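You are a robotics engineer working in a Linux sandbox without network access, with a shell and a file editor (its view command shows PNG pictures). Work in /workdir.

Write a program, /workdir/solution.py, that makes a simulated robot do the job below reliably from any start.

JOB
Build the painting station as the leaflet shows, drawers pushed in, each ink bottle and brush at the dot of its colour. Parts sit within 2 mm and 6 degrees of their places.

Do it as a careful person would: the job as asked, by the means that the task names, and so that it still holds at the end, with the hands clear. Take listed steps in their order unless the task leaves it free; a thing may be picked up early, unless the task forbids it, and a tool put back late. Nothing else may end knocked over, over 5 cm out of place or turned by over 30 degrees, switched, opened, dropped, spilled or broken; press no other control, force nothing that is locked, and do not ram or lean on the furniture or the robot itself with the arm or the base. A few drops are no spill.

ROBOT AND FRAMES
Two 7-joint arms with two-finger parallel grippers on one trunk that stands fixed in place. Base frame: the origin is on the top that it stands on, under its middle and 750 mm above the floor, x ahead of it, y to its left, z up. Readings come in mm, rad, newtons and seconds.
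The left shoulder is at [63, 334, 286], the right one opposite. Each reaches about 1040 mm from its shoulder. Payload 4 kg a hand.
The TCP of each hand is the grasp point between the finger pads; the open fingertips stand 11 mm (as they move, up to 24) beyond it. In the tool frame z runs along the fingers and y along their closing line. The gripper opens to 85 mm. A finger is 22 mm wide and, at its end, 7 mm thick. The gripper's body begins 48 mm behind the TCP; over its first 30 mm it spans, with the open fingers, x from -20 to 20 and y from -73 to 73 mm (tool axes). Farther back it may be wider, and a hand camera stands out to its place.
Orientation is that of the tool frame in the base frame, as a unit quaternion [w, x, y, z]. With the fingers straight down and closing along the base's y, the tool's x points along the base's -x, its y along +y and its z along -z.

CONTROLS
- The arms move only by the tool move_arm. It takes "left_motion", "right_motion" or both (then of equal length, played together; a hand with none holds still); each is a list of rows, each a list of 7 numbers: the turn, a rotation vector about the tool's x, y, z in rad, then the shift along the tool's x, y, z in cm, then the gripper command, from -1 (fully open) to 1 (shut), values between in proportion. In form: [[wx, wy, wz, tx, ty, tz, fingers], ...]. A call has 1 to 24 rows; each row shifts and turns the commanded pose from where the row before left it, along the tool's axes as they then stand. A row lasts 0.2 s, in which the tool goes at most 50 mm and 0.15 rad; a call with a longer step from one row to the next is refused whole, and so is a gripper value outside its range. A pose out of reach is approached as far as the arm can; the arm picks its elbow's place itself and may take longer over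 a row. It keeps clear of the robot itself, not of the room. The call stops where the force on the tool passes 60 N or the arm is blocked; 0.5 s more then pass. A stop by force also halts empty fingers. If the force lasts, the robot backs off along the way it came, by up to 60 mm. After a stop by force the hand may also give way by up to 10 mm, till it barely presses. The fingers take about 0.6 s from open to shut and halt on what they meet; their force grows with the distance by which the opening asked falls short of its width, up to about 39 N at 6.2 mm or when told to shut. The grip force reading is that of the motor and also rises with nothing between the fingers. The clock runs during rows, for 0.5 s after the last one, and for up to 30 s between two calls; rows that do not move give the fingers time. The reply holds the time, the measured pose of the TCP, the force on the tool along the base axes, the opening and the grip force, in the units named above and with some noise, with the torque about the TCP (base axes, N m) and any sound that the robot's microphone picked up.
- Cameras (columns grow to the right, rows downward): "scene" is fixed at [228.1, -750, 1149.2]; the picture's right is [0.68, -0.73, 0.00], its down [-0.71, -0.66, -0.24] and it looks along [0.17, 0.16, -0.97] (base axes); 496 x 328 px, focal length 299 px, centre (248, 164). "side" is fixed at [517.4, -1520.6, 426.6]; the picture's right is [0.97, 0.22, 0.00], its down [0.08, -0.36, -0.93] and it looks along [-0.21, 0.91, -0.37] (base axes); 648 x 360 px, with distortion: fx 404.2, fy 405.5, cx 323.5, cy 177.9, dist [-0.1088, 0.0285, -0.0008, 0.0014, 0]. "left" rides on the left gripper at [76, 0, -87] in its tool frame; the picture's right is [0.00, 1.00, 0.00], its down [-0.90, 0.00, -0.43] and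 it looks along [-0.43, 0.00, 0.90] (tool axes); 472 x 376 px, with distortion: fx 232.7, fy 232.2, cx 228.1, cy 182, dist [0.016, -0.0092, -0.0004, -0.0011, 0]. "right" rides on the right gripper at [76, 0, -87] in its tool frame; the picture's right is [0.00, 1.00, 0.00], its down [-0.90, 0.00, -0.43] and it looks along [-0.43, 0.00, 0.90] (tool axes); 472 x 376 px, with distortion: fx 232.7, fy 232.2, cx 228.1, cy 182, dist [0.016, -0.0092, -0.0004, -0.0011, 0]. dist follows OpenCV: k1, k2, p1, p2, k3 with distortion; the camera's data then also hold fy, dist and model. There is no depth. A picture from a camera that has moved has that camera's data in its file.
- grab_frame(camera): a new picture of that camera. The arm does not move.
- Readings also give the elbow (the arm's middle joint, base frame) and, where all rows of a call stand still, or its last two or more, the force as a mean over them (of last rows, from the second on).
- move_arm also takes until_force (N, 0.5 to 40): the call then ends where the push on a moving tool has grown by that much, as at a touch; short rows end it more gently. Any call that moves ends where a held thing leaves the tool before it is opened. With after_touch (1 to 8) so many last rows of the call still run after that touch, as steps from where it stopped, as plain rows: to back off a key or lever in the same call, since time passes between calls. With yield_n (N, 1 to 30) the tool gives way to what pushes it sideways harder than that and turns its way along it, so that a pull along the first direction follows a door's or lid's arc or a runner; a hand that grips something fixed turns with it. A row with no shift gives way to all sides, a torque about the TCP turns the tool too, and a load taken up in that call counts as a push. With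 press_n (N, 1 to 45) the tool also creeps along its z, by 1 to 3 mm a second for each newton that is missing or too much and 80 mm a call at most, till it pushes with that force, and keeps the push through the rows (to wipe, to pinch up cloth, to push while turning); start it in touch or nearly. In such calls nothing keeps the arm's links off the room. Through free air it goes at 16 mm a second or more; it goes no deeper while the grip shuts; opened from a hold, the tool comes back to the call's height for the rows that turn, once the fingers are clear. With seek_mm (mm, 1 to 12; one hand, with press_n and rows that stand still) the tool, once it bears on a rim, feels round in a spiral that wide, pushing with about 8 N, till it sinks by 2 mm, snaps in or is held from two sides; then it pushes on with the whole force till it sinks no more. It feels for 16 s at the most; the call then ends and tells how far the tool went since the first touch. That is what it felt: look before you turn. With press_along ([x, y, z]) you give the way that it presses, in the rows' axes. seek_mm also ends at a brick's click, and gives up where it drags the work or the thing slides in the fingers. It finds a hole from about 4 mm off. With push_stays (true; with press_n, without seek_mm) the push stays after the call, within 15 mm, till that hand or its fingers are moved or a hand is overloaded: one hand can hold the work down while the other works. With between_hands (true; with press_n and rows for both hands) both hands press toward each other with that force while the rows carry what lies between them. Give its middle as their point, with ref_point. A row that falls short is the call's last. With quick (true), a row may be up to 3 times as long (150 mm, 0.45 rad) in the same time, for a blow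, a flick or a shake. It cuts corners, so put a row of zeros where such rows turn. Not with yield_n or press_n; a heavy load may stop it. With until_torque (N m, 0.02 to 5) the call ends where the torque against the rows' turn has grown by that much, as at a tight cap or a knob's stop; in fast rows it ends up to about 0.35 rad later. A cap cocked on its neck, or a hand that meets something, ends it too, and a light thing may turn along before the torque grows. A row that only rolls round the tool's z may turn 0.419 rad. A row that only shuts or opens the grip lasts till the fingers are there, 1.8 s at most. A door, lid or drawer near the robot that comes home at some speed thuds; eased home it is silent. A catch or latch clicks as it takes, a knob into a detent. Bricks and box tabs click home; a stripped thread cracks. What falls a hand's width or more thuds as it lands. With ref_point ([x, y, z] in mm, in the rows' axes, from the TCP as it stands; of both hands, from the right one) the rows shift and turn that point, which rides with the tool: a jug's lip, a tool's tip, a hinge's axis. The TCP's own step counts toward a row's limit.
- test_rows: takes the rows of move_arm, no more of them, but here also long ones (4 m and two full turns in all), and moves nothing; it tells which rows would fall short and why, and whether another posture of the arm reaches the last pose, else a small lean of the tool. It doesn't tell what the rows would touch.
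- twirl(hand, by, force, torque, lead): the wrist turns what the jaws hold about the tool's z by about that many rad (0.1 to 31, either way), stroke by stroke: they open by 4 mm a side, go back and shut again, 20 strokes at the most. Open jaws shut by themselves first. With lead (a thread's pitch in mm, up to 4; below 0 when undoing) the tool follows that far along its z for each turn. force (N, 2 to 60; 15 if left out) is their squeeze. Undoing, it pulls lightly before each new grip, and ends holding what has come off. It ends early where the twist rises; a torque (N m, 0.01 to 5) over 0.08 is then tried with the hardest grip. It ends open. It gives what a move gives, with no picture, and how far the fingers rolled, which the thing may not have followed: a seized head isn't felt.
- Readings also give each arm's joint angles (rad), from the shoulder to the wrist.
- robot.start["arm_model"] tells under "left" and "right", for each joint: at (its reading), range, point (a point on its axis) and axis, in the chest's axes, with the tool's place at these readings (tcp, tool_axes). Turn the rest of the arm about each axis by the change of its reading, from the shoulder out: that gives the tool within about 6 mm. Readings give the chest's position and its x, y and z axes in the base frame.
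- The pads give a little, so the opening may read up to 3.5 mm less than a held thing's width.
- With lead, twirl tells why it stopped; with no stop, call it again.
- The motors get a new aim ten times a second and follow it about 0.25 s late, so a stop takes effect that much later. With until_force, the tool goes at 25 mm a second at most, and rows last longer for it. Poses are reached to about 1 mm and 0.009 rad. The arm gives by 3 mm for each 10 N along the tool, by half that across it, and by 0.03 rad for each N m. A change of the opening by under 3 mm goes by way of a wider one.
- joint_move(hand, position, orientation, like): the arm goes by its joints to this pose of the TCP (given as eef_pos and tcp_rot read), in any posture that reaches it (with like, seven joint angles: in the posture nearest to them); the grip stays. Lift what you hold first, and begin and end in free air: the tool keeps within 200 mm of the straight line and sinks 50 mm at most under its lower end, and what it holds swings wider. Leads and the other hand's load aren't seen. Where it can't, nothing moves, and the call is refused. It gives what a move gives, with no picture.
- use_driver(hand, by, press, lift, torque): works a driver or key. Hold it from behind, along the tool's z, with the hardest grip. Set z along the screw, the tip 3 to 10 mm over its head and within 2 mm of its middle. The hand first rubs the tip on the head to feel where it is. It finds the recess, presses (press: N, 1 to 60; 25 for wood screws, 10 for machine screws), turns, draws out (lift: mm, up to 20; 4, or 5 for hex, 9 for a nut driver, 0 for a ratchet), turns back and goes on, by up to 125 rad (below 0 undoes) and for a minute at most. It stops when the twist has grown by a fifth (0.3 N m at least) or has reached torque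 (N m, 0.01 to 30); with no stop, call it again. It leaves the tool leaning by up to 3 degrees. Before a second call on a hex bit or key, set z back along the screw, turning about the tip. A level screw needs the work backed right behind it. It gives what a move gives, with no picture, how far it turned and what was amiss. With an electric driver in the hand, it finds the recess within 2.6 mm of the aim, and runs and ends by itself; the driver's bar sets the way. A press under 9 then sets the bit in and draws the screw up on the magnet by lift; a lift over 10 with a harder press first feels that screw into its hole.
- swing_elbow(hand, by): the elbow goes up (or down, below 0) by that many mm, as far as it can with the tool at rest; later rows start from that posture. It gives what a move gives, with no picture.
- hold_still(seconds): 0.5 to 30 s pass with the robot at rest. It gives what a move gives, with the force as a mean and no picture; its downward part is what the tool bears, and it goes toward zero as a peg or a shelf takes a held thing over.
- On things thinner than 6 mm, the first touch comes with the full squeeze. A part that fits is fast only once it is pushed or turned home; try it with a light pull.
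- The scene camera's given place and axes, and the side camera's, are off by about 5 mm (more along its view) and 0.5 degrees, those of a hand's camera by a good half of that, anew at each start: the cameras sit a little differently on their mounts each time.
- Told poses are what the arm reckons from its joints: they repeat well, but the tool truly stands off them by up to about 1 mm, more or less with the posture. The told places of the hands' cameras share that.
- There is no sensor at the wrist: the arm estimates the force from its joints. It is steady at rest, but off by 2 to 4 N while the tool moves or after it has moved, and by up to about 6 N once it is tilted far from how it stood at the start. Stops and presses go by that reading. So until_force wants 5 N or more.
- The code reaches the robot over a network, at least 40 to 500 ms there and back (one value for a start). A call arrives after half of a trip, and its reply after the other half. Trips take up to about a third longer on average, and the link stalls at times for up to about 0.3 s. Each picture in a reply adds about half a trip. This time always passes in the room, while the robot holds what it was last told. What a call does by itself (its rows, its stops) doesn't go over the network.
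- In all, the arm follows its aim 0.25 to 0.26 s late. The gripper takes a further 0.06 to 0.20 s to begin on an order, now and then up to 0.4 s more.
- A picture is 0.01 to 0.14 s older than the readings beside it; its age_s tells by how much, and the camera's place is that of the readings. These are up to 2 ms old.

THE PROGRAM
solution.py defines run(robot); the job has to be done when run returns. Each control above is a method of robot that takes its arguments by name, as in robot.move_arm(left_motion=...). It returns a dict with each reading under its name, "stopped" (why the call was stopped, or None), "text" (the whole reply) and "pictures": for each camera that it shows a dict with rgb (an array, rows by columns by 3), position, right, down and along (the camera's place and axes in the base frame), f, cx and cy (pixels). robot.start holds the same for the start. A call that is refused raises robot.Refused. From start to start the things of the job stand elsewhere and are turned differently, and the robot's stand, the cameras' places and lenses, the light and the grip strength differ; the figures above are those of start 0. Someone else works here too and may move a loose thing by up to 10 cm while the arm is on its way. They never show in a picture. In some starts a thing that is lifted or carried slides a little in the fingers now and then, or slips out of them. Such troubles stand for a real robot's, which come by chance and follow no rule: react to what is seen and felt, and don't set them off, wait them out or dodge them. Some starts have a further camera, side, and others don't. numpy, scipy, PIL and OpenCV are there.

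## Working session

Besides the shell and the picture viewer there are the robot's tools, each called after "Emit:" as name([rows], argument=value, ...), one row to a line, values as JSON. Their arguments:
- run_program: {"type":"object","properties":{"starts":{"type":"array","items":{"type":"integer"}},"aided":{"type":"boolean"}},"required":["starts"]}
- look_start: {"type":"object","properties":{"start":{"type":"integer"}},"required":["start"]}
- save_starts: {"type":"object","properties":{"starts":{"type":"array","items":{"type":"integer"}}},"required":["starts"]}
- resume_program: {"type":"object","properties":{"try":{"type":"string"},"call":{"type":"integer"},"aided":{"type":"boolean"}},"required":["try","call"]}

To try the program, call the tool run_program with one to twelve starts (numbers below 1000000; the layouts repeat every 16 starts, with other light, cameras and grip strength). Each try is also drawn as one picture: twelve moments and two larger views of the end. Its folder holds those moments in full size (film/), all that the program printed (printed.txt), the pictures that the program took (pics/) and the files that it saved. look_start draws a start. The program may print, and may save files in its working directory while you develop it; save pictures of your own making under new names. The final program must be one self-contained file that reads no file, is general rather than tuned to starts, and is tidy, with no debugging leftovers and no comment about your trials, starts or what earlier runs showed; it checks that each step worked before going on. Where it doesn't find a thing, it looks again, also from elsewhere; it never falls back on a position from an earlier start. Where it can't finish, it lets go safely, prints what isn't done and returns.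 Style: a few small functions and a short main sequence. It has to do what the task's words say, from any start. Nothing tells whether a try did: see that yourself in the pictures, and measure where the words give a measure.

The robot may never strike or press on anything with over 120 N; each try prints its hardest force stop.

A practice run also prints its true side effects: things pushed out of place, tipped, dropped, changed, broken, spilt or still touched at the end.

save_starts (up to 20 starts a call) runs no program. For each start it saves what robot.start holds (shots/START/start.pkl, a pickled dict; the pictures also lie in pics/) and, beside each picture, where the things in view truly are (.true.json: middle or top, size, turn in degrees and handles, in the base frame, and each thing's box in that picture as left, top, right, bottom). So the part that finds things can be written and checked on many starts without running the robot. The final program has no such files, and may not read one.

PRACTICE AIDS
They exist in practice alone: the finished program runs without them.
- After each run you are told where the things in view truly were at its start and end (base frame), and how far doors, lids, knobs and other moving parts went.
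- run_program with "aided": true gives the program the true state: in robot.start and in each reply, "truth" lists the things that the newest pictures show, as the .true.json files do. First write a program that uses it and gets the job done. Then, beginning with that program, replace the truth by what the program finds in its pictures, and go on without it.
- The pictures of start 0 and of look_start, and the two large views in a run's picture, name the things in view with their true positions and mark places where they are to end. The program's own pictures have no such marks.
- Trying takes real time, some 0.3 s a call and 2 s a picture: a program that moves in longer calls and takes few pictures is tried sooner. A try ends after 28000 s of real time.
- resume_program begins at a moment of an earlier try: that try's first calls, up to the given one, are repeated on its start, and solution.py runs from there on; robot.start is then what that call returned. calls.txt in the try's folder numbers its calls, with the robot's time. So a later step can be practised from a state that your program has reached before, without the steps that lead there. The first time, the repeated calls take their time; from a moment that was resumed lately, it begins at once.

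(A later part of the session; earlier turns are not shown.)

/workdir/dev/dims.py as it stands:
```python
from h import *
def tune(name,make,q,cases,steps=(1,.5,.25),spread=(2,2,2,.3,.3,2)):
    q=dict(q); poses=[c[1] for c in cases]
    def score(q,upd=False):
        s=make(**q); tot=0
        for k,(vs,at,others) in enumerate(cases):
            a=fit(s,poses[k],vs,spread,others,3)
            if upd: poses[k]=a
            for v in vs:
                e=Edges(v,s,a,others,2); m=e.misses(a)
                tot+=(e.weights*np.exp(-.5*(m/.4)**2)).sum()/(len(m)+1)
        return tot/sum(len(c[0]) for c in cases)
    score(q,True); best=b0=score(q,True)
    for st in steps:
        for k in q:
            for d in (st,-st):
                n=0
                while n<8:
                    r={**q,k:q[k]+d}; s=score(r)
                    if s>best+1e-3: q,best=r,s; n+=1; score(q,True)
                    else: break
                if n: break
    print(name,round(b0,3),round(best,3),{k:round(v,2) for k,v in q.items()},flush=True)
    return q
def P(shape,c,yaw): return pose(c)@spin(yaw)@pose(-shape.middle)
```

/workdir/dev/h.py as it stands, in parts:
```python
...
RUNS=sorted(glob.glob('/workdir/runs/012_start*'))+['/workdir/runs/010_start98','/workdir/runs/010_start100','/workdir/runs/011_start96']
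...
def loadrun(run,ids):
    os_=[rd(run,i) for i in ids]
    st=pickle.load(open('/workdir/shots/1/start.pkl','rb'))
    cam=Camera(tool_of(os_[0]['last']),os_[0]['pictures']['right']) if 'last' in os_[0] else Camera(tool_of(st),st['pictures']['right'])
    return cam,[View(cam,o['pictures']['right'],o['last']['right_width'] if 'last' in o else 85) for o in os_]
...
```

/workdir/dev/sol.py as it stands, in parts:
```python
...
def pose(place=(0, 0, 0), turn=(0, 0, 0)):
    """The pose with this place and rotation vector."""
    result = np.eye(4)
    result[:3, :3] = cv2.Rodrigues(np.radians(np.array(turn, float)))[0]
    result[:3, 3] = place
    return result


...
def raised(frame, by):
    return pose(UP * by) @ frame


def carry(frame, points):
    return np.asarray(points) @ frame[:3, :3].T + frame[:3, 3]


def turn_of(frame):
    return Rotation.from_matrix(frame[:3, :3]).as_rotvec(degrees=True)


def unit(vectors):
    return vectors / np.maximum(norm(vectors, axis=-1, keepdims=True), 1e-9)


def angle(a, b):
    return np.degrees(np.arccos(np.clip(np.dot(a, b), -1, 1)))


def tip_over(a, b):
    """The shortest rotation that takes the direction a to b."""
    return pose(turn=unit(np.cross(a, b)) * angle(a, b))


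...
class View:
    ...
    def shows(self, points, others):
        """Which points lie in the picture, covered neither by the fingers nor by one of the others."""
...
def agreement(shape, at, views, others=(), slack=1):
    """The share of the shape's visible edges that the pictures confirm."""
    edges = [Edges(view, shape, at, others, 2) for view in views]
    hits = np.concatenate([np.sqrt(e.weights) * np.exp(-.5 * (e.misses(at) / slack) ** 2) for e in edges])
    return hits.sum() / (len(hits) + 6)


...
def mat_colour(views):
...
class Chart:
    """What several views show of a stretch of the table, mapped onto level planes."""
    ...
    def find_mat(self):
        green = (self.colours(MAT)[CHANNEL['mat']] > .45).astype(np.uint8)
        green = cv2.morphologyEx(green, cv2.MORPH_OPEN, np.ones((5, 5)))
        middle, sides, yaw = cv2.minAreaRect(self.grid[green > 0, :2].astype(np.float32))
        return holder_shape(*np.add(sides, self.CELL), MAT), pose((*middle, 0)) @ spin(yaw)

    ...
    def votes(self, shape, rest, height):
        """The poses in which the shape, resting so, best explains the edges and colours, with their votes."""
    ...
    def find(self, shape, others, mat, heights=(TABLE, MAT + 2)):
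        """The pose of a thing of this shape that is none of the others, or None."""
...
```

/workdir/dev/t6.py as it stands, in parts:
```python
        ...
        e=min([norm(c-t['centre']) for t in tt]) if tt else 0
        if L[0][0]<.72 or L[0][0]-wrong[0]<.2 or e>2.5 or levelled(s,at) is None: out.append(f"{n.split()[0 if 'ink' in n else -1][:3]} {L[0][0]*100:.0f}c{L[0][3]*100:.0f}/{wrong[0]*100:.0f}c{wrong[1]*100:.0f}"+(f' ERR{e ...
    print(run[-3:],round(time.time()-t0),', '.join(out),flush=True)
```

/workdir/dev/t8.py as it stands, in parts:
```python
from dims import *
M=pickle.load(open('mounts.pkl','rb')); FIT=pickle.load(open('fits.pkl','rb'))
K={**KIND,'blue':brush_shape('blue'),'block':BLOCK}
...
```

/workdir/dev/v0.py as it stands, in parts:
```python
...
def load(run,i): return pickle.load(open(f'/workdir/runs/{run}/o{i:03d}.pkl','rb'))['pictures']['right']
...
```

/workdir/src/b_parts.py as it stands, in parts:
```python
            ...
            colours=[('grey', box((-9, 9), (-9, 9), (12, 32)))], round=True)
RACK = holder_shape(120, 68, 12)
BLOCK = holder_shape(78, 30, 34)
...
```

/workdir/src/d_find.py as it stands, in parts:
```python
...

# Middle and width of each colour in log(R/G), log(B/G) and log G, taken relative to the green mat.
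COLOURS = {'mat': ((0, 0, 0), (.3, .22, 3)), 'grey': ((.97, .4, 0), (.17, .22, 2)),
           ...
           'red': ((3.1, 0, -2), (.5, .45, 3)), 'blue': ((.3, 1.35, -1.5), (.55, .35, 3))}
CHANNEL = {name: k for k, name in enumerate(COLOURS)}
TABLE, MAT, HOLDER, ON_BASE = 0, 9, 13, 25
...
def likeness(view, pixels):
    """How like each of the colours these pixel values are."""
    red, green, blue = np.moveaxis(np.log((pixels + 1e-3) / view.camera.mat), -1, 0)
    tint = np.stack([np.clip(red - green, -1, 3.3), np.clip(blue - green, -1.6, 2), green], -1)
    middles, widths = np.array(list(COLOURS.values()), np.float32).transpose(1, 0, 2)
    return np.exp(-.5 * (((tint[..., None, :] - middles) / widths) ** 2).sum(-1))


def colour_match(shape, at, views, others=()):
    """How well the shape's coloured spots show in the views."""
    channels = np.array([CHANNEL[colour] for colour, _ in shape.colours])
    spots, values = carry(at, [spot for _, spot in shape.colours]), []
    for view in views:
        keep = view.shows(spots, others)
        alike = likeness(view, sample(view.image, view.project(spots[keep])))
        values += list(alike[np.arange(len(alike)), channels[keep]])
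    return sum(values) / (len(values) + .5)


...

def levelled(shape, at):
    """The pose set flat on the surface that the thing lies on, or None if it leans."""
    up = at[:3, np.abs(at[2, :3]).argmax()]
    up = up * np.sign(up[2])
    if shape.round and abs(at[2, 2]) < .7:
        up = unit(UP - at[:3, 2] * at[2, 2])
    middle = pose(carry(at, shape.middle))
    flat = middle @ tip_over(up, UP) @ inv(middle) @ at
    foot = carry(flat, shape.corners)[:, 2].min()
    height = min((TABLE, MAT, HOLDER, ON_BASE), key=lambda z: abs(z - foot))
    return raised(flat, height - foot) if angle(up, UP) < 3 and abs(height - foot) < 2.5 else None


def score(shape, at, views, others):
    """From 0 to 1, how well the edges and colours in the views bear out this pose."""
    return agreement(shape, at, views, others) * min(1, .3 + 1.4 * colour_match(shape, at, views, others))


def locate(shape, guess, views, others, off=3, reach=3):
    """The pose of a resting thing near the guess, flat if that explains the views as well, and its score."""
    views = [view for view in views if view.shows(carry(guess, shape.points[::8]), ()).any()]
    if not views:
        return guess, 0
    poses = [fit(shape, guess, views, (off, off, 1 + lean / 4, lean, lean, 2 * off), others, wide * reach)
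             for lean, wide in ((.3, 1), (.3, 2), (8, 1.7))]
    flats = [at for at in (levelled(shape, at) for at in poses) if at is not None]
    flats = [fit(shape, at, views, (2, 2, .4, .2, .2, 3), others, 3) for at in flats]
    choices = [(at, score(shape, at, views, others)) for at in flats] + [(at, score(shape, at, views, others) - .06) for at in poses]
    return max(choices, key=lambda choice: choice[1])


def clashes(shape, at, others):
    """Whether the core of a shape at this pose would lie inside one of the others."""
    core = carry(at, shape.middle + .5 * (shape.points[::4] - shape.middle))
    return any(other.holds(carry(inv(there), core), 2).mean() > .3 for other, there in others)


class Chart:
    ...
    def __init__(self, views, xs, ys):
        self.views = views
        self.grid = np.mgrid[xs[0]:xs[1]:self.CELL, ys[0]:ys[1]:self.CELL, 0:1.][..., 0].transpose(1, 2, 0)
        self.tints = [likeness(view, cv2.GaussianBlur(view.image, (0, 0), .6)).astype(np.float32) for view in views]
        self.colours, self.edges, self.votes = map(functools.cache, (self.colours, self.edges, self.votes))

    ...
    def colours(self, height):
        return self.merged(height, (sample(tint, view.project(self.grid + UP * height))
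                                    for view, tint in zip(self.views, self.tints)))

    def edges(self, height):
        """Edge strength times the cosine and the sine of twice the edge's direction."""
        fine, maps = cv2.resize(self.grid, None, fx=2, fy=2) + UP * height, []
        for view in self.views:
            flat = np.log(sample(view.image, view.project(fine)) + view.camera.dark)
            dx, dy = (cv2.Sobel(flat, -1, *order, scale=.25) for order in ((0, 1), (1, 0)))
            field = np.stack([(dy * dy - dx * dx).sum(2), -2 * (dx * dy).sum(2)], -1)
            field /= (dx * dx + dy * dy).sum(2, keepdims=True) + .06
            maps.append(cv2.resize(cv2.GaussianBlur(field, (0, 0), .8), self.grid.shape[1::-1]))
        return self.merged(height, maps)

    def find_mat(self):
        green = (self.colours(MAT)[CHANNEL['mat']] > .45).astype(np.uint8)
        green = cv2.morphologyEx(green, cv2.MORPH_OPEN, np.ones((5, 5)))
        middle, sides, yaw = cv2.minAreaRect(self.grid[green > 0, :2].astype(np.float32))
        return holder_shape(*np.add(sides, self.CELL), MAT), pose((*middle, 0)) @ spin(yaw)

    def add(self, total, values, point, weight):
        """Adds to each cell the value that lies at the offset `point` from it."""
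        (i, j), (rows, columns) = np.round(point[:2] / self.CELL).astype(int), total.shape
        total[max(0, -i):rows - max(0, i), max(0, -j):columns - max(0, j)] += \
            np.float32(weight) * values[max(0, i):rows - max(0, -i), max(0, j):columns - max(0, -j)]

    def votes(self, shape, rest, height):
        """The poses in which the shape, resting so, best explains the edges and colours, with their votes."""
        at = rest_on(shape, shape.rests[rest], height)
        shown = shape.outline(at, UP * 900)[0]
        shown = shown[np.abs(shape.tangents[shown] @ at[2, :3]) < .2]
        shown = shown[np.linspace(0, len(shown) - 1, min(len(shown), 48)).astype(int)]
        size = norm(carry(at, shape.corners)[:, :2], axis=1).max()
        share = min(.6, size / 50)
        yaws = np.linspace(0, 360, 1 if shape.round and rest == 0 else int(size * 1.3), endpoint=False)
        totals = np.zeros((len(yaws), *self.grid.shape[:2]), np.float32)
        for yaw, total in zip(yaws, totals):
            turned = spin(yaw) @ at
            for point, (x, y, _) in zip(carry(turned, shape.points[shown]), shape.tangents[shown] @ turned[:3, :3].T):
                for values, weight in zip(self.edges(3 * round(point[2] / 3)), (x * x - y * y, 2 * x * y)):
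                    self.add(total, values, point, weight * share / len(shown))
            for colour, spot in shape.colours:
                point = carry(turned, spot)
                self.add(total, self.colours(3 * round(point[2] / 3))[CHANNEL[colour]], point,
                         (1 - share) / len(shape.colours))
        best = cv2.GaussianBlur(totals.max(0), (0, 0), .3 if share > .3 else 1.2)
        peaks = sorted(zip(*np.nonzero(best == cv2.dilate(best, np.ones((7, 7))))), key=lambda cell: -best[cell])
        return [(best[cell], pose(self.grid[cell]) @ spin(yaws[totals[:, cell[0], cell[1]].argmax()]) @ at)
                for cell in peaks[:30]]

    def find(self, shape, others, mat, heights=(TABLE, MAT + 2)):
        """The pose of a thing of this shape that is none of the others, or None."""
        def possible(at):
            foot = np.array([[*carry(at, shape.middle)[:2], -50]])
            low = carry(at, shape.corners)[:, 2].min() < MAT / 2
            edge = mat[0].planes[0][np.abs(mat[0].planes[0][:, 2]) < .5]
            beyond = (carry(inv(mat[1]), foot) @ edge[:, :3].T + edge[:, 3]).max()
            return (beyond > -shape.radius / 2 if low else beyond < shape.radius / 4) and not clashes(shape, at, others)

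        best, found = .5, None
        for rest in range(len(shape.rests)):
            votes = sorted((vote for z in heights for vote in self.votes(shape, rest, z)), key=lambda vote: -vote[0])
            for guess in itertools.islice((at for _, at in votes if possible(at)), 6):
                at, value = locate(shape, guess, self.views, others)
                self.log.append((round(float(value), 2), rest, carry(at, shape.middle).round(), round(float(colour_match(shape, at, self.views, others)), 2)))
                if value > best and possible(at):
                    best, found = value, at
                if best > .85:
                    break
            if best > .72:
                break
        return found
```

View /workdir/v/a.png

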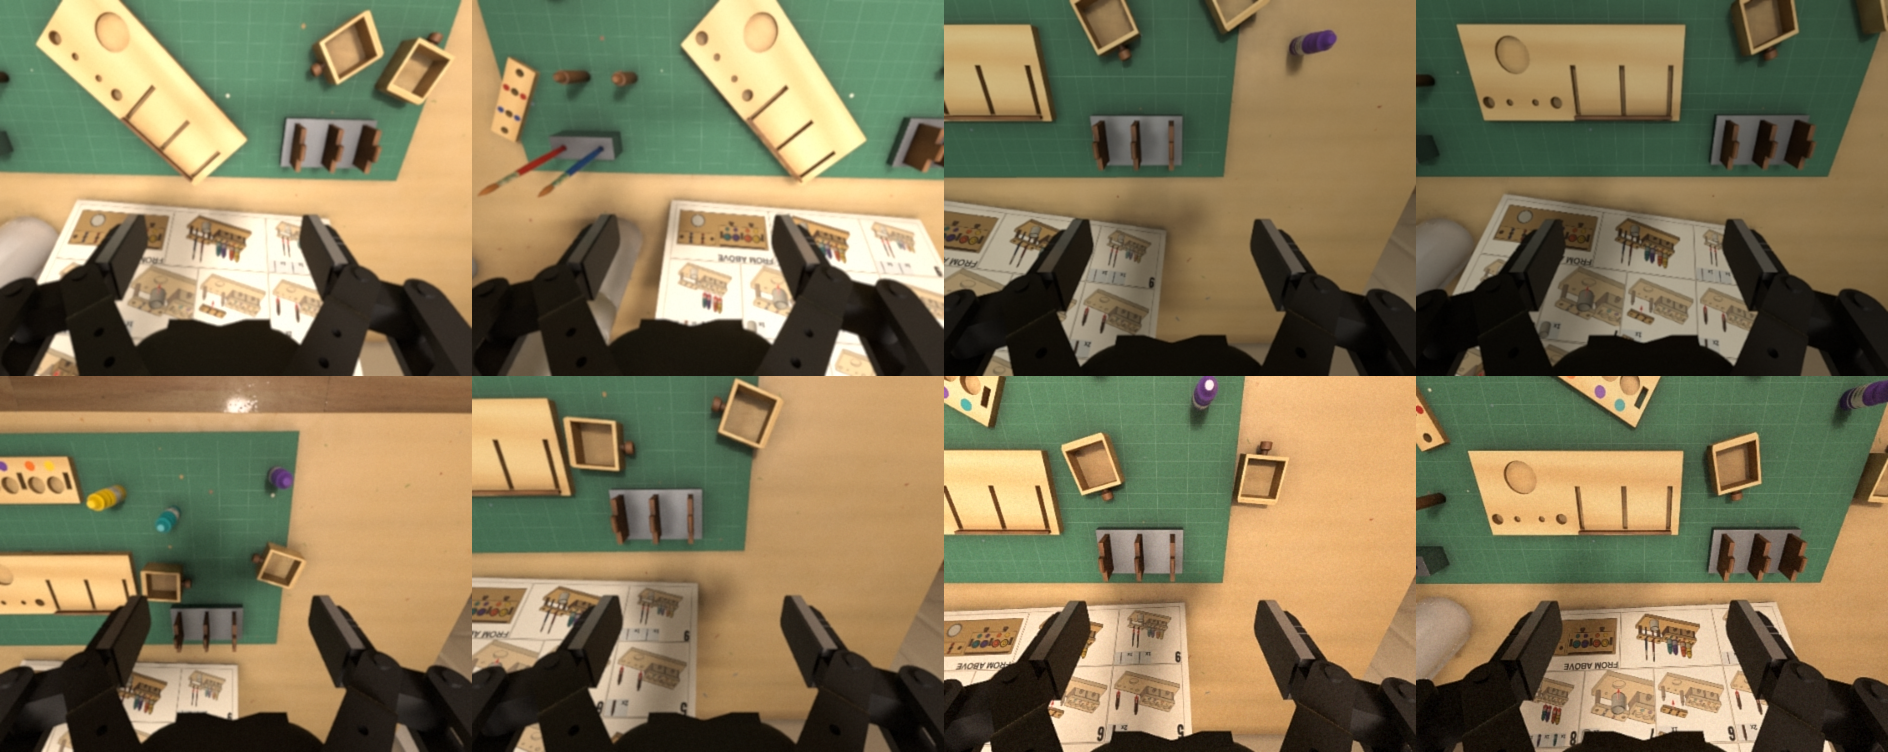

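```bash
cd /workdir/src && python - <<'E'
s=open('d_find.py').read()
i=s.index("# Middle and width"); j=s.index("CHANNEL =")
s=s[:i]+'''# The range of each colour in log(R/G), log(B/G) and log G, taken relative to the green mat.
COLOURS = {'mat': ((-.3, .3), (-.2, .2), (-2.5, 1)), 'grey': ((.85, 1.1), (.18, .6), (-2, 1.5)),
           'wood': ((.8, 1.45), (-.45, 0), (.2, 2.5)), 'walnut': ((1.4, 1.9), (-.65, 0), (-4.2, -.4)),
           'yellow': ((.8, 1.55), (-9, -1), (-.6, 2.5)), 'orange': ((1.95, 3), (-9, -.55), (-1.6, 1.5)),
           'purple': ((1.4, 2.1), (1.4, 2.6), (-4, 1)), 'teal': ((-9, -.4), (.3, .7), (-3, 2)),
           'red': ((2.45, 9), (-.5, .45), (-5, -.3)), 'blue': ((-.7, 1), (1, 1.8), (-4, .5))}
'''+s[j:]
i=s.index("    tint = np.stack([np.clip"); j=s.index("def colour_match")
s=s[:i]+'''    tint = np.stack([red - green, blue - green, green], -1)[..., None, :]
    low, high = np.array(list(COLOURS.values()), np.float32).transpose(2, 0, 1)
    return np.exp(-.5 * (((tint - np.clip(tint, low, high)) / (.14, .14, .3)) ** 2).sum(-1))


'''+s[j:]
i=s.index("def levelled"); j=s.index("def clashes")
s=s[:i]+'''def levelled(shape, at):
    """The pose set flat on each surface that the thing may lie on; none if it leans."""
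    up = at[:3, np.abs(at[2, :3]).argmax()]
    up = up * np.sign(up[2])
    if shape.round and abs(at[2, 2]) < .7:
        up = unit(UP - at[:3, 2] * at[2, 2])
    middle = pose(carry(at, shape.middle))
    flat = middle @ tip_over(up, UP) @ inv(middle) @ at
    foot = carry(flat, shape.corners)[:, 2].min()
    return [raised(flat, z - foot) for z in (TABLE, MAT, HOLDER, ON_BASE) if abs(z - foot) < 3 and angle(up, UP) < 4]


def score(shape, at, views, others):
    """From 0 to 1, how well the edges and colours in the views bear out this pose."""
    return agreement(shape, at, views, others) * min(1, .25 + 1.25 * colour_match(shape, at, views, others))


def locate(shape, guess, views, others, off=3, reach=3):
    """The pose of a resting thing near the guess, flat if that explains the views as well, and its score."""
    views = [view for view in views if view.shows(carry(guess, shape.points[::8]), ()).any()]
    if not views:
        return guess, 0
    free = fit(shape, guess, views, (off, off, 3, 8, 8, 2 * off), others, 1.7 * reach)
    starts = [(at, wide * reach) for at in levelled(shape, guess) for wide in (1, 2)]
    starts += [(at, 3) for at in levelled(shape, free)]
    flats = [fit(shape, at, views, (off, off, .4, .2, .2, 2 * off), others, size) for at, size in starts]
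    best = max(((at, score(shape, at, views, others)) for at in flats), key=lambda pair: pair[1], default=(free, 0))
    value = score(shape, free, views, others)
    return (free, value) if value > best[1] + (.05 if np.abs(free[2, :3]).max() < .9975 else .2) else best


'''+s[j:]
s=s.replace("ys[0]:ys[1]:self.CELL, 0:1.]","ys[0]:ys[1]:self.CELL, 0:1.]").replace("[CHANNEL['mat']] > .45","[CHANNEL['mat']] > .5")
open('d_find.py','w').write(s)
E
cd ../dev && sed -i "s/levelled(s,at) is None/not levelled(s,at)/; s/levelled(s,at) is not None/levelled(s,at)/" t6.py && export OMP_NUM_THREADS=1 OPENBLAS_NUM_THREADS=1; (python t6.py 0 2 > o0.txt 2>&1 & python t6.py 1 2 > o1.txt 2>&1; wait); cat o0.txt o1.txt
```

```text
101 30 rac 80c72/63c66, upr 84c97/67c96, upr 81c99/67c96, dra 86c77/0c0 lean, pos 59c97/47c85 ERR323.0, 
  MISS rail post [(0.47, 0, array([ 532., -289.,   32.]), 0.85), (0.41, 1, array([  517., -1038.,     7.]), 0.95)]

103 40 rac 76c70/67c77, dra 80c88/32c80 ERR3.1, pos 57c97/37c92 ERR328.7, 
  MISS rail post [(0.37, 1, array([  546., -1082.,     7.]), 0.92), (0.36, 1, array([ 573., -242.,    7.]), 0.98)]

105 33 rac 79c71/62c67, upr 82c98/67c96, upr 81c98/67c96, upr 79c97/67c96, pot 82c93/46c90 lean, dra 80c96/36c48 lean, 
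  MISS rail post [(0.5, 0, array([ 527., -145.,   34.]), 0.97), (0.41, 1, array([ 571., -240.,    7.]), 0.98)]
, 
  MISS rail post [(0.5, 0, array([ 527., -145.,   34.]), 0.97), (0.41, 1, array([ 571., -240.,    7.]), 0.98)]

107 26 rac 83c70/63c73, dra 88c84/0c0 lean, 
  MISS rail post [(0.44, 1, array([  542., -1094.,     7.]), 0.97), (0.43, 1, array([ 517., -158.,    7.]), 0.96)]
, 
  MISS rail post [(0.44, 1, array([  542., -1094.,     7.]), 0.97), (0.43, 1, array([ 517., -158.,    7.]), 0.96)]

109 25 rac 72c52/67c68, pos 53c79/49c90 ERR215.0
t97 39 rac 78c70/62c73, upr 84c93/64c96, upr 84c88/64c96, upr 83c90/64c96, pos 53c97/50c92 ERR312.2, 
  MISS rail post [(0.5, 1, array([ 518., -969.,    7.]), 0.92), (0.49, 1, array([  518., -1044.,     7.]), 0.97)]

t98 25 rac 79c65/61c66, upr 85c91/66c96, upr 66c96/63c96 ERR387.4 lean, upr 63c96/61c95 ERR681.6 lean, rai 92c81/0c0 lean, 
  MISS rail post [(0.41, 1, array([ 566., -942.,    7.]), 0.77), (0.39, 1, array([ 566., -242.,    7.]), 0.98)]
, 
  MISS rail post [(0.41, 1, array([ 566., -942.,    7.]), 0.77), (0.39, 1, array([ 566., -242.,    7.]), 0.98)]

t96 24 rac 83c69/66c68, pur 86c82/71c62, pos 66c97/51c84 ERR330.3, pos 51c84/47c98 ERR264.3
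102 24 rac 82c70/62c84, pos 64c96/54c97 ERR340.9, pos 54c97/43c97 ERR329.6
104 28 rac 82c67/62c57, pos 58c97/48c92 ERR346.6, 
  MISS rail post [(0.48, 1, array([ 517., -293.,    7.]), 0.92), (0.47, 1, array([ 517., -226.,    7.]), 0.98)]

106 23 rac 81c71/65c63, upr 84c95/69c96, upr 84c95/69c96, rai 92c96/0c0 lean, 
  MISS rail post [(0.45, 1, array([  565., -1109.,     7.]), 0.97), (0.45, 1, array([ 567., -186.,    7.]), 0.97)]
, 
  MISS rail post [(0.45, 1, array([  565., -1109.,     7.]), 0.97), (0.45, 1, array([ 567., -186.,    7.]), 0.97)]

108 31 rac 71c55/60c63, upr 81c97/70c96, 
  MISS rail post [(0.46, 1, array([  565., -1113.,     8.]), 0.97), (0.37, 1, array([ 564., -239.,    7.]), 0.96)]
, 
  MISS rail post [(0.46, 1, array([  565., -1113.,     8.]), 0.97), (0.37, 1, array([ 564., -239.,    7.]), 0.96)]

110 44 rac 69c60/58c65, upr 78c99/65c96 ERR2.3, upr 77c97/65c96 ERR2.3, upr 76c97/65c96, 
  MISS rail post [(0.36, 1, array([  568., -1115.,     7.]), 0.97), (0.28, 0, array([  565., -1069.,    32.]), 0.97)]
, 
  MISS rail post [(0.36, 1, array([  568., -1115.,     7.]), 0.97), (0.28, 0, array([  565., -1069.,    32.]), 0.97)]

t99 39 rac 71c63/58c60, upr 80c98/67c96, upr 77c98/67c96, upr 77c98/68c96, pur 69c95/43c61 ERR3.2, dra 76c88/59c61, 
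  MISS rail post [(0.42, 1, array([ 566., -323.,    7.]), 0.67), (0.38, 0, array([  562., -1084.,    33.]), 0.86)]
, 
  MISS rail post [(0.42, 1, array([ 566., -323.,    7.]), 0.67), (0.38, 0, array([  562., -1084.,    33.]), 0.86)]

100 23 rac 82c68/63c67, rai 97c97/0c0 lean, pos 56c97/48c91 ERR321.6, 
  MISS rail post [(0.48, 1, array([ 517., -231.,    7.]), 0.91), (0.47, 1, array([ 517., -199.,    7.]), 0.97)]
```

```bash
cd /workdir/src && python - <<'E'
s=open('d_find.py').read()
s=s.replace("self.colours, self.edges, self.votes = map(functools.cache, (self.colours, self.edges, self.votes))","self.spots, self.edges, self.votes = map(functools.cache, (self.spots, self.edges, self.votes))")
s=s.replace('''    def edges(self, height):''','''    def spots(self, height):
        """How far each colour stands out from its surroundings."""
        return [plane - .9 * cv2.blur(plane, (21, 21)) for plane in self.colours(height)]

    def edges(self, height):''')
s=s.replace("self.add(total, self.colours(3 *","self.add(total, self.spots(3 *")
i=s.index("        def possible(at):"); j=s.index("        best, found = .5")
s=s[:i]+'''        def possible(at):
            middle, low = carry(at, shape.middle), carry(at, shape.corners)[:, 2].min() < MAT / 2
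            beyond = (np.abs(carry(inv(mat[1]), middle)) - mat[0].corners.max(0))[:2].max()
            return ((beyond > -shape.radius / 2 if low else beyond < shape.radius / 4)
                    and middle[0] < carry(mat[1], mat[0].corners)[:, 0].max() + 22 and not clashes(shape, at, others))

'''+s[j:]
open('d_find.py','w').write(s)
E
cd ../dev && export OMP_NUM_THREADS=1 OPENBLAS_NUM_THREADS=1; (python t6.py 0 2 > o0.txt 2>&1 & python t6.py 1 2 > o1.txt 2>&1; wait); cat o0.txt o1.txt | cut -c1-220
```

```text
101 33 rac 80c72/63c66, dra 86c77/55c45 lean
103 43 rac 76c70/67c77, dra 80c88/34c63 ERR3.1
105 34 rac 79c71/62c67, pot 82c93/46c90 lean, dra 80c96/41c70 lean
107 24 rac 83c70/63c73, dra 88c84/0c0 lean
109 23 rac 72c52/66c70
t97 41 rac 78c70/62c73
t98 31 rac 79c65/61c66, 
  MISS station upright [(0.42, 1, array([ 373., -815.,   17.]), 0.49), (0.4, 1, array([ 396., -952.,   17.]), 0.41)]
, 
  MISS station upright [(0.42, 1, array([ 373., -815.,   17.]), 0.49), (0.4, 1, array([ 396., -952.,   17.]), 0.41)]
, rai 92c81/0c0 lean
t96 23 rac 83c69/66c68, pur 86c82/71c62
102 24 rac 82c70/62c84
104 27 rac 82c67/62c57
106 25 rac 81c71/65c63, rai 92c96/0c0 lean
108 31 rac 71c55/60c61
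110 47 rac 69c60/58c65, upr 78c99/65c96 ERR2.3, upr 77c97/65c96 ERR2.3, upr 76c97/65c96
t99 39 rac 71c63/58c60, pur 69c95/43c61 ERR3.2, dra 76c88/59c61
100 23 rac 82c68/63c67, rai 97c97/0c0 lean
```

```bash
cd /workdir/dev && cat > t9.py <<'E'
from dims import *
M=pickle.load(open('mounts.pkl','rb'))
run=[r for r in RUNS if r.endswith('t98')][0]
cam,V=loadrun(run,range(8)); cam.mount=M[run]; cam.mat=mat_colour(V)
ch=Chart(V,(100,620),(-1170,-130)); mat=ch.find_mat(); ch.log=[]; s=UPRIGHT
rack=ch.find(RACK,[],mat); print(rack[:3,3],turn_of(rack)); others=[(RACK,rack)]
for z in (0,11): print(' ',z,[(round(float(v),2),*[int(x) for x in carry(at,s.middle)],int(turn_of(at)[2]),clashes(s,at,others)) for v,at in ch.votes(s,0,z)[:6]])
for v,at in ch.votes(s,0,11)[:3]:
    a,val=locate(s,at,V,others); print(a[:3,3],turn_of(a),val,clashes(s,a,others))
E
python t9.py
```

```text
[ 245.6  -835.08   11.28] [-0.34 -0.44 90.07]
  0 [(0.39, 244, -882, 27, 89, True), (0.38, 277, -675, 27, 180, False), (0.38, 559, -1065, 27, 0, False), (0.38, 559, -1104, 27, 0, False), (0.37, 559, -1050, 27, 0, False), (0.36, 559, -270, 27, 0, False)]
  11 [(0.52, 244, -882, 38, -90, False), (0.5, 247, -789, 38, 89, True), (0.47, 244, -837, 38, -90, True), (0.35, 280, -672, 38, 180, False), (0.35, 394, -654, 38, 180, False), (0.35, 394, -573, 38, 180, False)]
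[ 245.3  -880.49   12.17] [  0.02  -0.04 -90.15] 0.8465225581212934 False
[ 245.11 -790.29   12.72] [ 0.04 -0.2  89.92] 0.8435100587117034 False
[ 245.01 -835.44   12.77] [ -0.01  -0.03 -90.04] 0.8136584041037744 False
```

```bash
cd /workdir/src && sed -i 's/holder_shape(120, 68, 12)/holder_shape(120, 68, 14)/' b_parts.py && sed -i 's/shape.middle + .5 \* (shape.points/shape.middle + .35 * (shape.points/; s/core), 2).mean()/core), 1.5).mean()/' d_find.py && cd .. && python - <<'E'
import pickle,numpy as np
for s in range(0,16,2):
    o=pickle.load(open(f'shots/{s}/start.pkl','rb')); m=o['arm_model']['right']
    if s==0: print([k for k in o]); print(m)
    J=m['joints'] if 'joints' in m else m
    print(s,o['chest position'],J[0]['point'],J[1]['point'],o['left_eef_pos'],o['right_eef_pos'],o['right_joint angles'][6],o['left_tcp_rot'])
E
```

```text
['stopped', 'text', 'time', 'left_eef_pos', 'left_tcp_rot', 'left_ft_force', 'left_ft_torque', 'left_width', 'left_finger_force', 'left_joint angles', 'left_elbow', 'right_eef_pos', 'right_tcp_rot', 'right_ft_force', 'right_ft_torque', 'right_width', 'right_finger_force', 'right_joint angles', 'right_elbow', 'chest position', 'chest axes', 'pictures', 'arm_model']
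{'at': [-0.25883, 0.45483, 0.51191, 1.39609, -0.2227, 1.34914, -2.36736], 'range': [[-3.05433, 3.05433], [-2.19911, 2.19911], [-3.05433, 3.05433], [0.03491, 2.53073], [-3.05433, 3.05433], [-2.04204, 2.04204], [-3.05433, 3.05433]], 'point': [[60.0, -330.0, -128.3], [58.6, -335.2, 0.0], [146.3, -365.0, 189.0], [239.8, -384.0, 376.7], [389.0, -521.7, 329.2], [462.8, -594.0, 305.8], [462.9, -593.7, 138.4]], 'axis': [[0.0, 0.0, 1.0], [0.2559, 0.9667, 0.0], [-0.4246, 0.1124, -0.8984], [0.6485, 0.7302, -0.2151], [-0.696, 0.6832, 0.221], [0.7006, 0.7136, 0.0003], [0.0006, -0.001, 1.0]], 'slides': [False, False, False, False, False, False, False], 'tcp': [462.8, -593.6, -3.7], 'tool_axes': [[-1.0, 0.002, 0.0006], [0.002, 1.0, 0.001], [-0.0006, 0.001, -1.0]]}Traceback (most recent call last):
  File "<stdin>", line 6, in <module>
KeyError: 0
```

```bash
cd /workdir && ls -la . src dev && cat src/a_geometry.py src/b_parts.py
```

```text
.:
total 52
drwxr-xr-x  9 agent agent 4096 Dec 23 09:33 .
drwxr-xr-x 22 root  root  4096 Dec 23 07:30 ..
drwxr-xr-x  2 agent agent 4096 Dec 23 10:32 dev
drwxr-xr-x  2 agent agent 4096 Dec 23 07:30 pics
drwxr-xr-x 28 agent agent 4096 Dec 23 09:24 runs
drwxr-xr-x 18 agent agent 4096 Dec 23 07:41 shots
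-rw-r--r--  1 agent agent 4679 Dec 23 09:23 solution.py
drwxr-xr-x  2 agent agent 4096 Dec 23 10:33 src
drwxr-xr-x  3 agent agent 4096 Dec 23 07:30 start0
-rw-r--r--  1 agent agent 1811 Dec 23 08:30 tools.py
drwxr-xr-x  2 agent agent 4096 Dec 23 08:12 v

dev:
total 168
drwxr-xr-x 2 agent agent  4096 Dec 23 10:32 .
drwxr-xr-x 9 agent agent  4096 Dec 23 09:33 ..
-rw-r--r-- 1 agent agent   488 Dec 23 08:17 c005.npy
-rw-r--r-- 1 agent agent  1018 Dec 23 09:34 dims.py
-rw-r--r-- 1 agent agent 46515 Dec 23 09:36 fits.pkl
-rw-r--r-- 1 agent agent  2364 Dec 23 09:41 h.py
-rw-r--r-- 1 agent agent  2780 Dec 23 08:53 lib0.py
-rw-r--r-- 1 agent agent  1481 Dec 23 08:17 m1.py
-rw-r--r-- 1 agent agent  2649 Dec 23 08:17 m2.py
-rw-r--r-- 1 agent agent  1257 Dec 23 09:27 m3.py
-rw-r--r-- 1 agent agent   971 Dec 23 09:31 m4.py
-rw-r--r-- 1 agent agent  2953 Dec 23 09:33 mounts.pkl
-rw-r--r-- 1 agent agent   571 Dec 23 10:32 o0.txt
-rw-r--r-- 1 agent agent   307 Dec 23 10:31 o1.txt
-rw-r--r-- 1 agent agent 27186 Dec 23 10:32 sol.py
-rw-r--r-- 1 agent agent   808 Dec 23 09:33 t1.py
-rw-r--r-- 1 agent agent  1454 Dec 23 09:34 t2.py
-rw-r--r-- 1 agent agent  1326 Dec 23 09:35 t3.py
-rw-r--r-- 1 agent agent   597 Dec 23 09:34 t4.py
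-rw-r--r-- 1 agent agent  1604 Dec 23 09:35 t5.py
-rw-r--r-- 1 agent agent  1347 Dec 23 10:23 t6.py
-rw-r--r-- 1 agent agent   976 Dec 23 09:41 t7.py
-rw-r--r-- 1 agent agent   911 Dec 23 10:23 t8.py
-rw-r--r-- 1 agent agent   610 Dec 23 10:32 t9.py
-rw-r--r-- 1 agent agent  1901 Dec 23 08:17 v0.py

src:
total 40
drwxr-xr-x 2 agent agent 4096 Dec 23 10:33 .
drwxr-xr-x 9 agent agent 4096 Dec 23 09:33 ..
-rw-r--r-- 1 agent agent 5628 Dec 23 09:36 a_geometry.py
-rw-r--r-- 1 agent agent 4091 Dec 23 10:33 b_parts.py
-rw-r--r-- 1 agent agent 7475 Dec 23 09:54 c_vision.py
-rw-r--r-- 1 agent agent 9995 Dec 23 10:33 d_find.py
"""Builds the painting station with the right arm and its hand camera.

Lengths are in mm and angles in degrees; a pose is a 4 x 4 matrix in the robot's base frame.
The station's own axes run along it (x), to its back (y) and up (z).
"""
import functools
import itertools

import cv2
import numpy as np
from numpy.linalg import inv, norm
from scipy.optimize import least_squares
from scipy.spatial import ConvexHull
from scipy.spatial.transform import Rotation

UP = np.array([0., 0., 1.])


class Trouble(Exception):
    """A step did not work."""


# ---------------------------------------------------------------- geometry

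def pose(place=(0, 0, 0), turn=(0, 0, 0)):
    """The pose with this place and rotation vector."""
    result = np.eye(4)
    result[:3, :3] = cv2.Rodrigues(np.radians(np.array(turn, float)))[0]
    result[:3, 3] = place
    return result


def spin(angle):
    return pose(turn=(0, 0, angle))


def raised(frame, by):
    return pose(UP * by) @ frame


def carry(frame, points):
    return np.asarray(points) @ frame[:3, :3].T + frame[:3, 3]


def turn_of(frame):
    return Rotation.from_matrix(frame[:3, :3]).as_rotvec(degrees=True)


def unit(vectors):
    return vectors / np.maximum(norm(vectors, axis=-1, keepdims=True), 1e-9)


def angle(a, b):
    return np.degrees(np.arccos(np.clip(np.dot(a, b), -1, 1)))


def tip_over(a, b):
    """The shortest rotation that takes the direction a to b."""
    return pose(turn=unit(np.cross(a, b)) * angle(a, b))


def box(xs, ys, zs):
    return np.array(list(itertools.product(xs, ys, zs)), float)


def slabs(*levels):
    """Corners of a solid from its (length, width, height) cross-sections."""
    return np.vstack([box((-x / 2, x / 2), (-y / 2, y / 2), [z]) for x, y, z in levels])


def ring(x, y, z, diameter):
    around = np.radians(np.arange(0, 360, 15))
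    return np.c_[np.cos(around), np.sin(around), 0 * around] * diameter * .502 + (x, y, z)


def lathe(*levels):
    """Corners of a round solid from its (diameter, height) cross-sections."""
    return np.vstack([ring(0, 0, z, diameter) for diameter, z in levels])


def frame(x, y, z, length, width):
    return slabs((length, width, z))[[0, 1, 3, 2]] + (x, y, 0)


def line(a, b, spacing):
    count = max(1, round(norm(np.subtract(b, a)) / spacing))
    return np.linspace(a, b, 2 * count + 1)[1::2]


class Shape:
    """Convex solids with loops marked on top, underneath or round them, and spots of known colour."""

    def __init__(self, solids, top=(), under=(), bands=(), colours=(), spacing=2.5, round=False):
        self.solids, self.round = solids, round
        self.rests = [np.eye(4), pose(turn=(0, 90, 0))]
        self.corners = np.vstack(solids)
        self.middle = (self.corners.min(0) + self.corners.max(0)) / 2
        self.radius = norm(self.corners - self.middle, axis=1).max()
        self.colours = [(colour, np.array(spot, float)) for colour, spots in colours for spot in spots]
        hulls = [ConvexHull(solid) for solid in solids]
        self.planes = [np.unique(hull.equations.round(4), axis=0) for hull in hulls]
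        edges = [edge for hull in hulls for edge in self.edges_of(hull)]
        for loops, face in ((top, UP), (under, -UP), (bands, None)):
            for a, b in (pair for loop in loops for pair in zip(loop, np.roll(loop, 1, 0))):
                normal = unit((a + b) * (1, 1, 0)) if face is None else face
                edges.append((a, b, normal, normal))
        rows = np.array([(point, unit(b - a), left, right)
                         for a, b, left, right in edges for point in line(a, b, spacing)])
        joined = sum((rows[:, 0] @ p[:, :3].T + p[:, 3]).max(1) < .05 for p in self.planes) > 1
        self.points, self.tangents, self.left, self.right = rows[~joined].transpose(1, 0, 2)
        bend = (self.left * self.right).sum(1)
        self.crisp = (bend < .35) | (bend > .99999)

    @staticmethod
    def edges_of(hull):
        normals = hull.equations[:, :3]
        for face, k in itertools.product(range(len(normals)), range(3)):
            other = hull.neighbors[face, k]
            if other > face and normals[face] @ normals[other] < .9999:
                yield (*hull.points[np.delete(hull.simplices[face], k)], normals[face], normals[other])

    def holds(self, points, margin):
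        return np.any([(points @ p[:, :3].T + p[:, 3]).max(1) < margin for p in self.planes], 0)

    def hides(self, at, eye, points):
        """Which points this shape covers when it stands at the pose `at` and is seen from `eye`."""
        back = inv(at)
        start, rays = carry(back, eye), carry(back, points) - carry(back, eye)
        covered = np.zeros(len(points), bool)
        near = norm(np.cross(unit(rays), self.middle - start), axis=1) < self.radius
        for planes in self.planes if near.any() else ():
            slope = rays[near] @ planes[:, :3].T
            cut = -(planes[:, :3] @ start + planes[:, 3] + .1) / np.where(slope == 0, 1e-9, slope)
            enter, leave = np.where(slope < 0, cut, 0).max(1), np.where(slope < 0, 1, cut).min(1)
            covered[near] |= enter < np.minimum(leave, 1)
        return covered

    def outline(self, at, eye):
        """Indices of the edge points that show from `eye`, and which of them lie on the silhouette."""
        sight = carry(inv(at), eye) - self.points
        left, right = (self.left * sight).sum(1) > 0, (self.right * sight).sum(1) > 0
        shown = np.flatnonzero((left != right) | (left & self.crisp))
        shown = shown[~self.hides(at, eye, carry(at, self.points[shown]))]
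        return shown, (left != right)[shown]


# ---------------------------------------------------------------- the parts and the hand

INKS = {'yellow': -41, 'orange': -17, 'purple': 17, 'teal': 41}
BRUSHES = {'red': -16, 'blue': 16}
SLOTS = (-112, -54, 4)
POSTS = (30, 114)


def axis(low, high, spacing=8):
    return line((0, 0, low), (0, 0, high), spacing)


def bottle_shape(ink):
    return Shape([lathe((17, 0), (20.4, 2.3), (20.4, 41.5), (18, 45)), lathe((18, 45), (18, 60.8), (10.6, 65.7)),
                  lathe((10.6, 65.7), (9.2, 69.7), (7, 71))], bands=[ring(0, 0, 33.5, 20.4)],
                 colours=[(ink, box((-5, 5), (-5, 5), (40, 49, 58)))], round=True)


def brush_shape(colour):
    return Shape([lathe((3.4, 0), (4.8, 3), (6.4, 35), (7.5, 75), (7.4, 95), (6, 117)),
                  lathe((5.8, 117), (4.8, 141)), lathe((5.2, 141), (5.8, 146), (2, 159))],
                 colours=[(colour, axis(36, 114))], round=True)


def holder_shape(length, width, height):
    return Shape([slabs((length, width, 0), (length, width, height))], spacing=4,
                 colours=[('grey', box(np.linspace(-.3, .3, 4) * length, (-.3 * width, .3 * width), [height]))])


BASE = Shape([slabs((252, 104, 0), (252, 104, 16)), box((-115.5, 7.5), (45, 49), (16, 24))],
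             [frame(x, 16, 16, 6.7, 56.7) for x in SLOTS] + [ring(x, 30, 16, 14.7) for x in POSTS]
             + [ring(72 + x, 30, 16, 8.5) for x in BRUSHES.values()] + [ring(72, -22, 16, 39.4)],
             colours=[('wood', box((-100, -50, 0, 35, 110), (-40, -20), [16]))], spacing=4)
UPRIGHT = Shape([slabs((4, 54, 0), (6, 56, 1.5), (6, 56, 44)), slabs((6, 20, 44), (6, 20, 51.5), (3.5, 17.5, 54))],
                colours=[('walnut', box([0], (-20, -7, 7, 20), (16, 28, 40)))])
DECK = Shape([slabs((132, 56, 0), (132, 56, 12))],
             [frame(x, 0, 12, 6.8, 20.6) for x in (-58, 0, 58)]
             + [loop for x in INKS.values() for loop in (ring(x, 5, 12, 21.5), ring(x, -18, 12, 12))],
             [frame(x, 0, 0, 6.8, 20.6) for x in (-58, 0, 58)],
             colours=[(ink, [(x, -18, 12)]) for ink, x in INKS.items()] + [('wood', box((-56, 56), (-19, 21), [12]))])
DRAWER = Shape([np.vstack([box((-25.5, 25.5), (-28, 24.5), (0, 30)), box((-23.5, 23.5), [28.4], (0, 30))]),
                carry(pose((0, -28, 15), (90, 0, 0)), lathe((13, 7), (13, 15)))], [frame(0, -1.2, 30, 45.2, 45.6)],
               colours=[('wood', box((-12, 12), [25], [30])), ('walnut', line((0, -37, 15), (0, -41, 15), 2))])
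POST = Shape([lathe((12, 0), (14, 1.5), (14, 56.5)), lathe((9, 56.5), (9, 65.5), (6.5, 68))],
             colours=[('walnut', box((-3, 3), (-3, 3), (8, 22, 36, 50)))], round=True)
RAIL = Shape([slabs((104, 32, 0), (104, 32, 10))],
             [ring(x, 0, 10, 9.6) for x in (-42, -16, 16, 42)] + list(ring(x, y, 10, 8) for x in (-16, 16) for y in (-10.5, 10.5)),
             [ring(x, 0, 0, 9.6) for x in (-42, -16, 16, 42)],
             colours=[(colour, box([x], (-10.5, 10.5), [10])) for colour, x in BRUSHES.items()]
             + [('wood', box((-30, 30), (-8, 8), [10]))])
POT = Shape([lathe((36, 0), (38, 1.5), (38, 40))], [ring(0, 0, 40, 33)],
            colours=[('grey', box((-9, 9), (-9, 9), (12, 32)))], round=True)
RACK = holder_shape(120, 68, 14)
BLOCK = holder_shape(78, 30, 34)


def fingertip(opening):
    """How far the fingertips stand beyond the TCP."""
    return np.sqrt(57 ** 2 - (opening / 2 - 5.5) ** 2) - 32.4


def fingers(opening):
    """The solids of the two fingers, their links and the palm, in the tool frame."""
    y, z = opening / 2, fingertip(opening)
    pad = np.vstack([box((-11, 11), (y, y + 7.5), [z]), box((-11, 11), (y, y + 12.5), (z - 6, z - 37))])
    link = np.vstack([box((-14, 14), (y + 1, y + 14), [z - 37]), box((-14, 14), [y + 32], [z - 44]),
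                      box((-19, 19), (5, 68), [-80])])
    return [pad, link, pad * (1, -1, 1), link * (1, -1, 1), slabs((30, 44, -48), (30, 84, -85))]


HAND_BODY = [slabs((40, 140, -80), (76, 80, -102), (92, 92, -160), (92, 92, -340)),
             box((-57, -32), (-19, 19), (-84, -122)), box((62, 102), (-17, 17), (-84, -117))]
```

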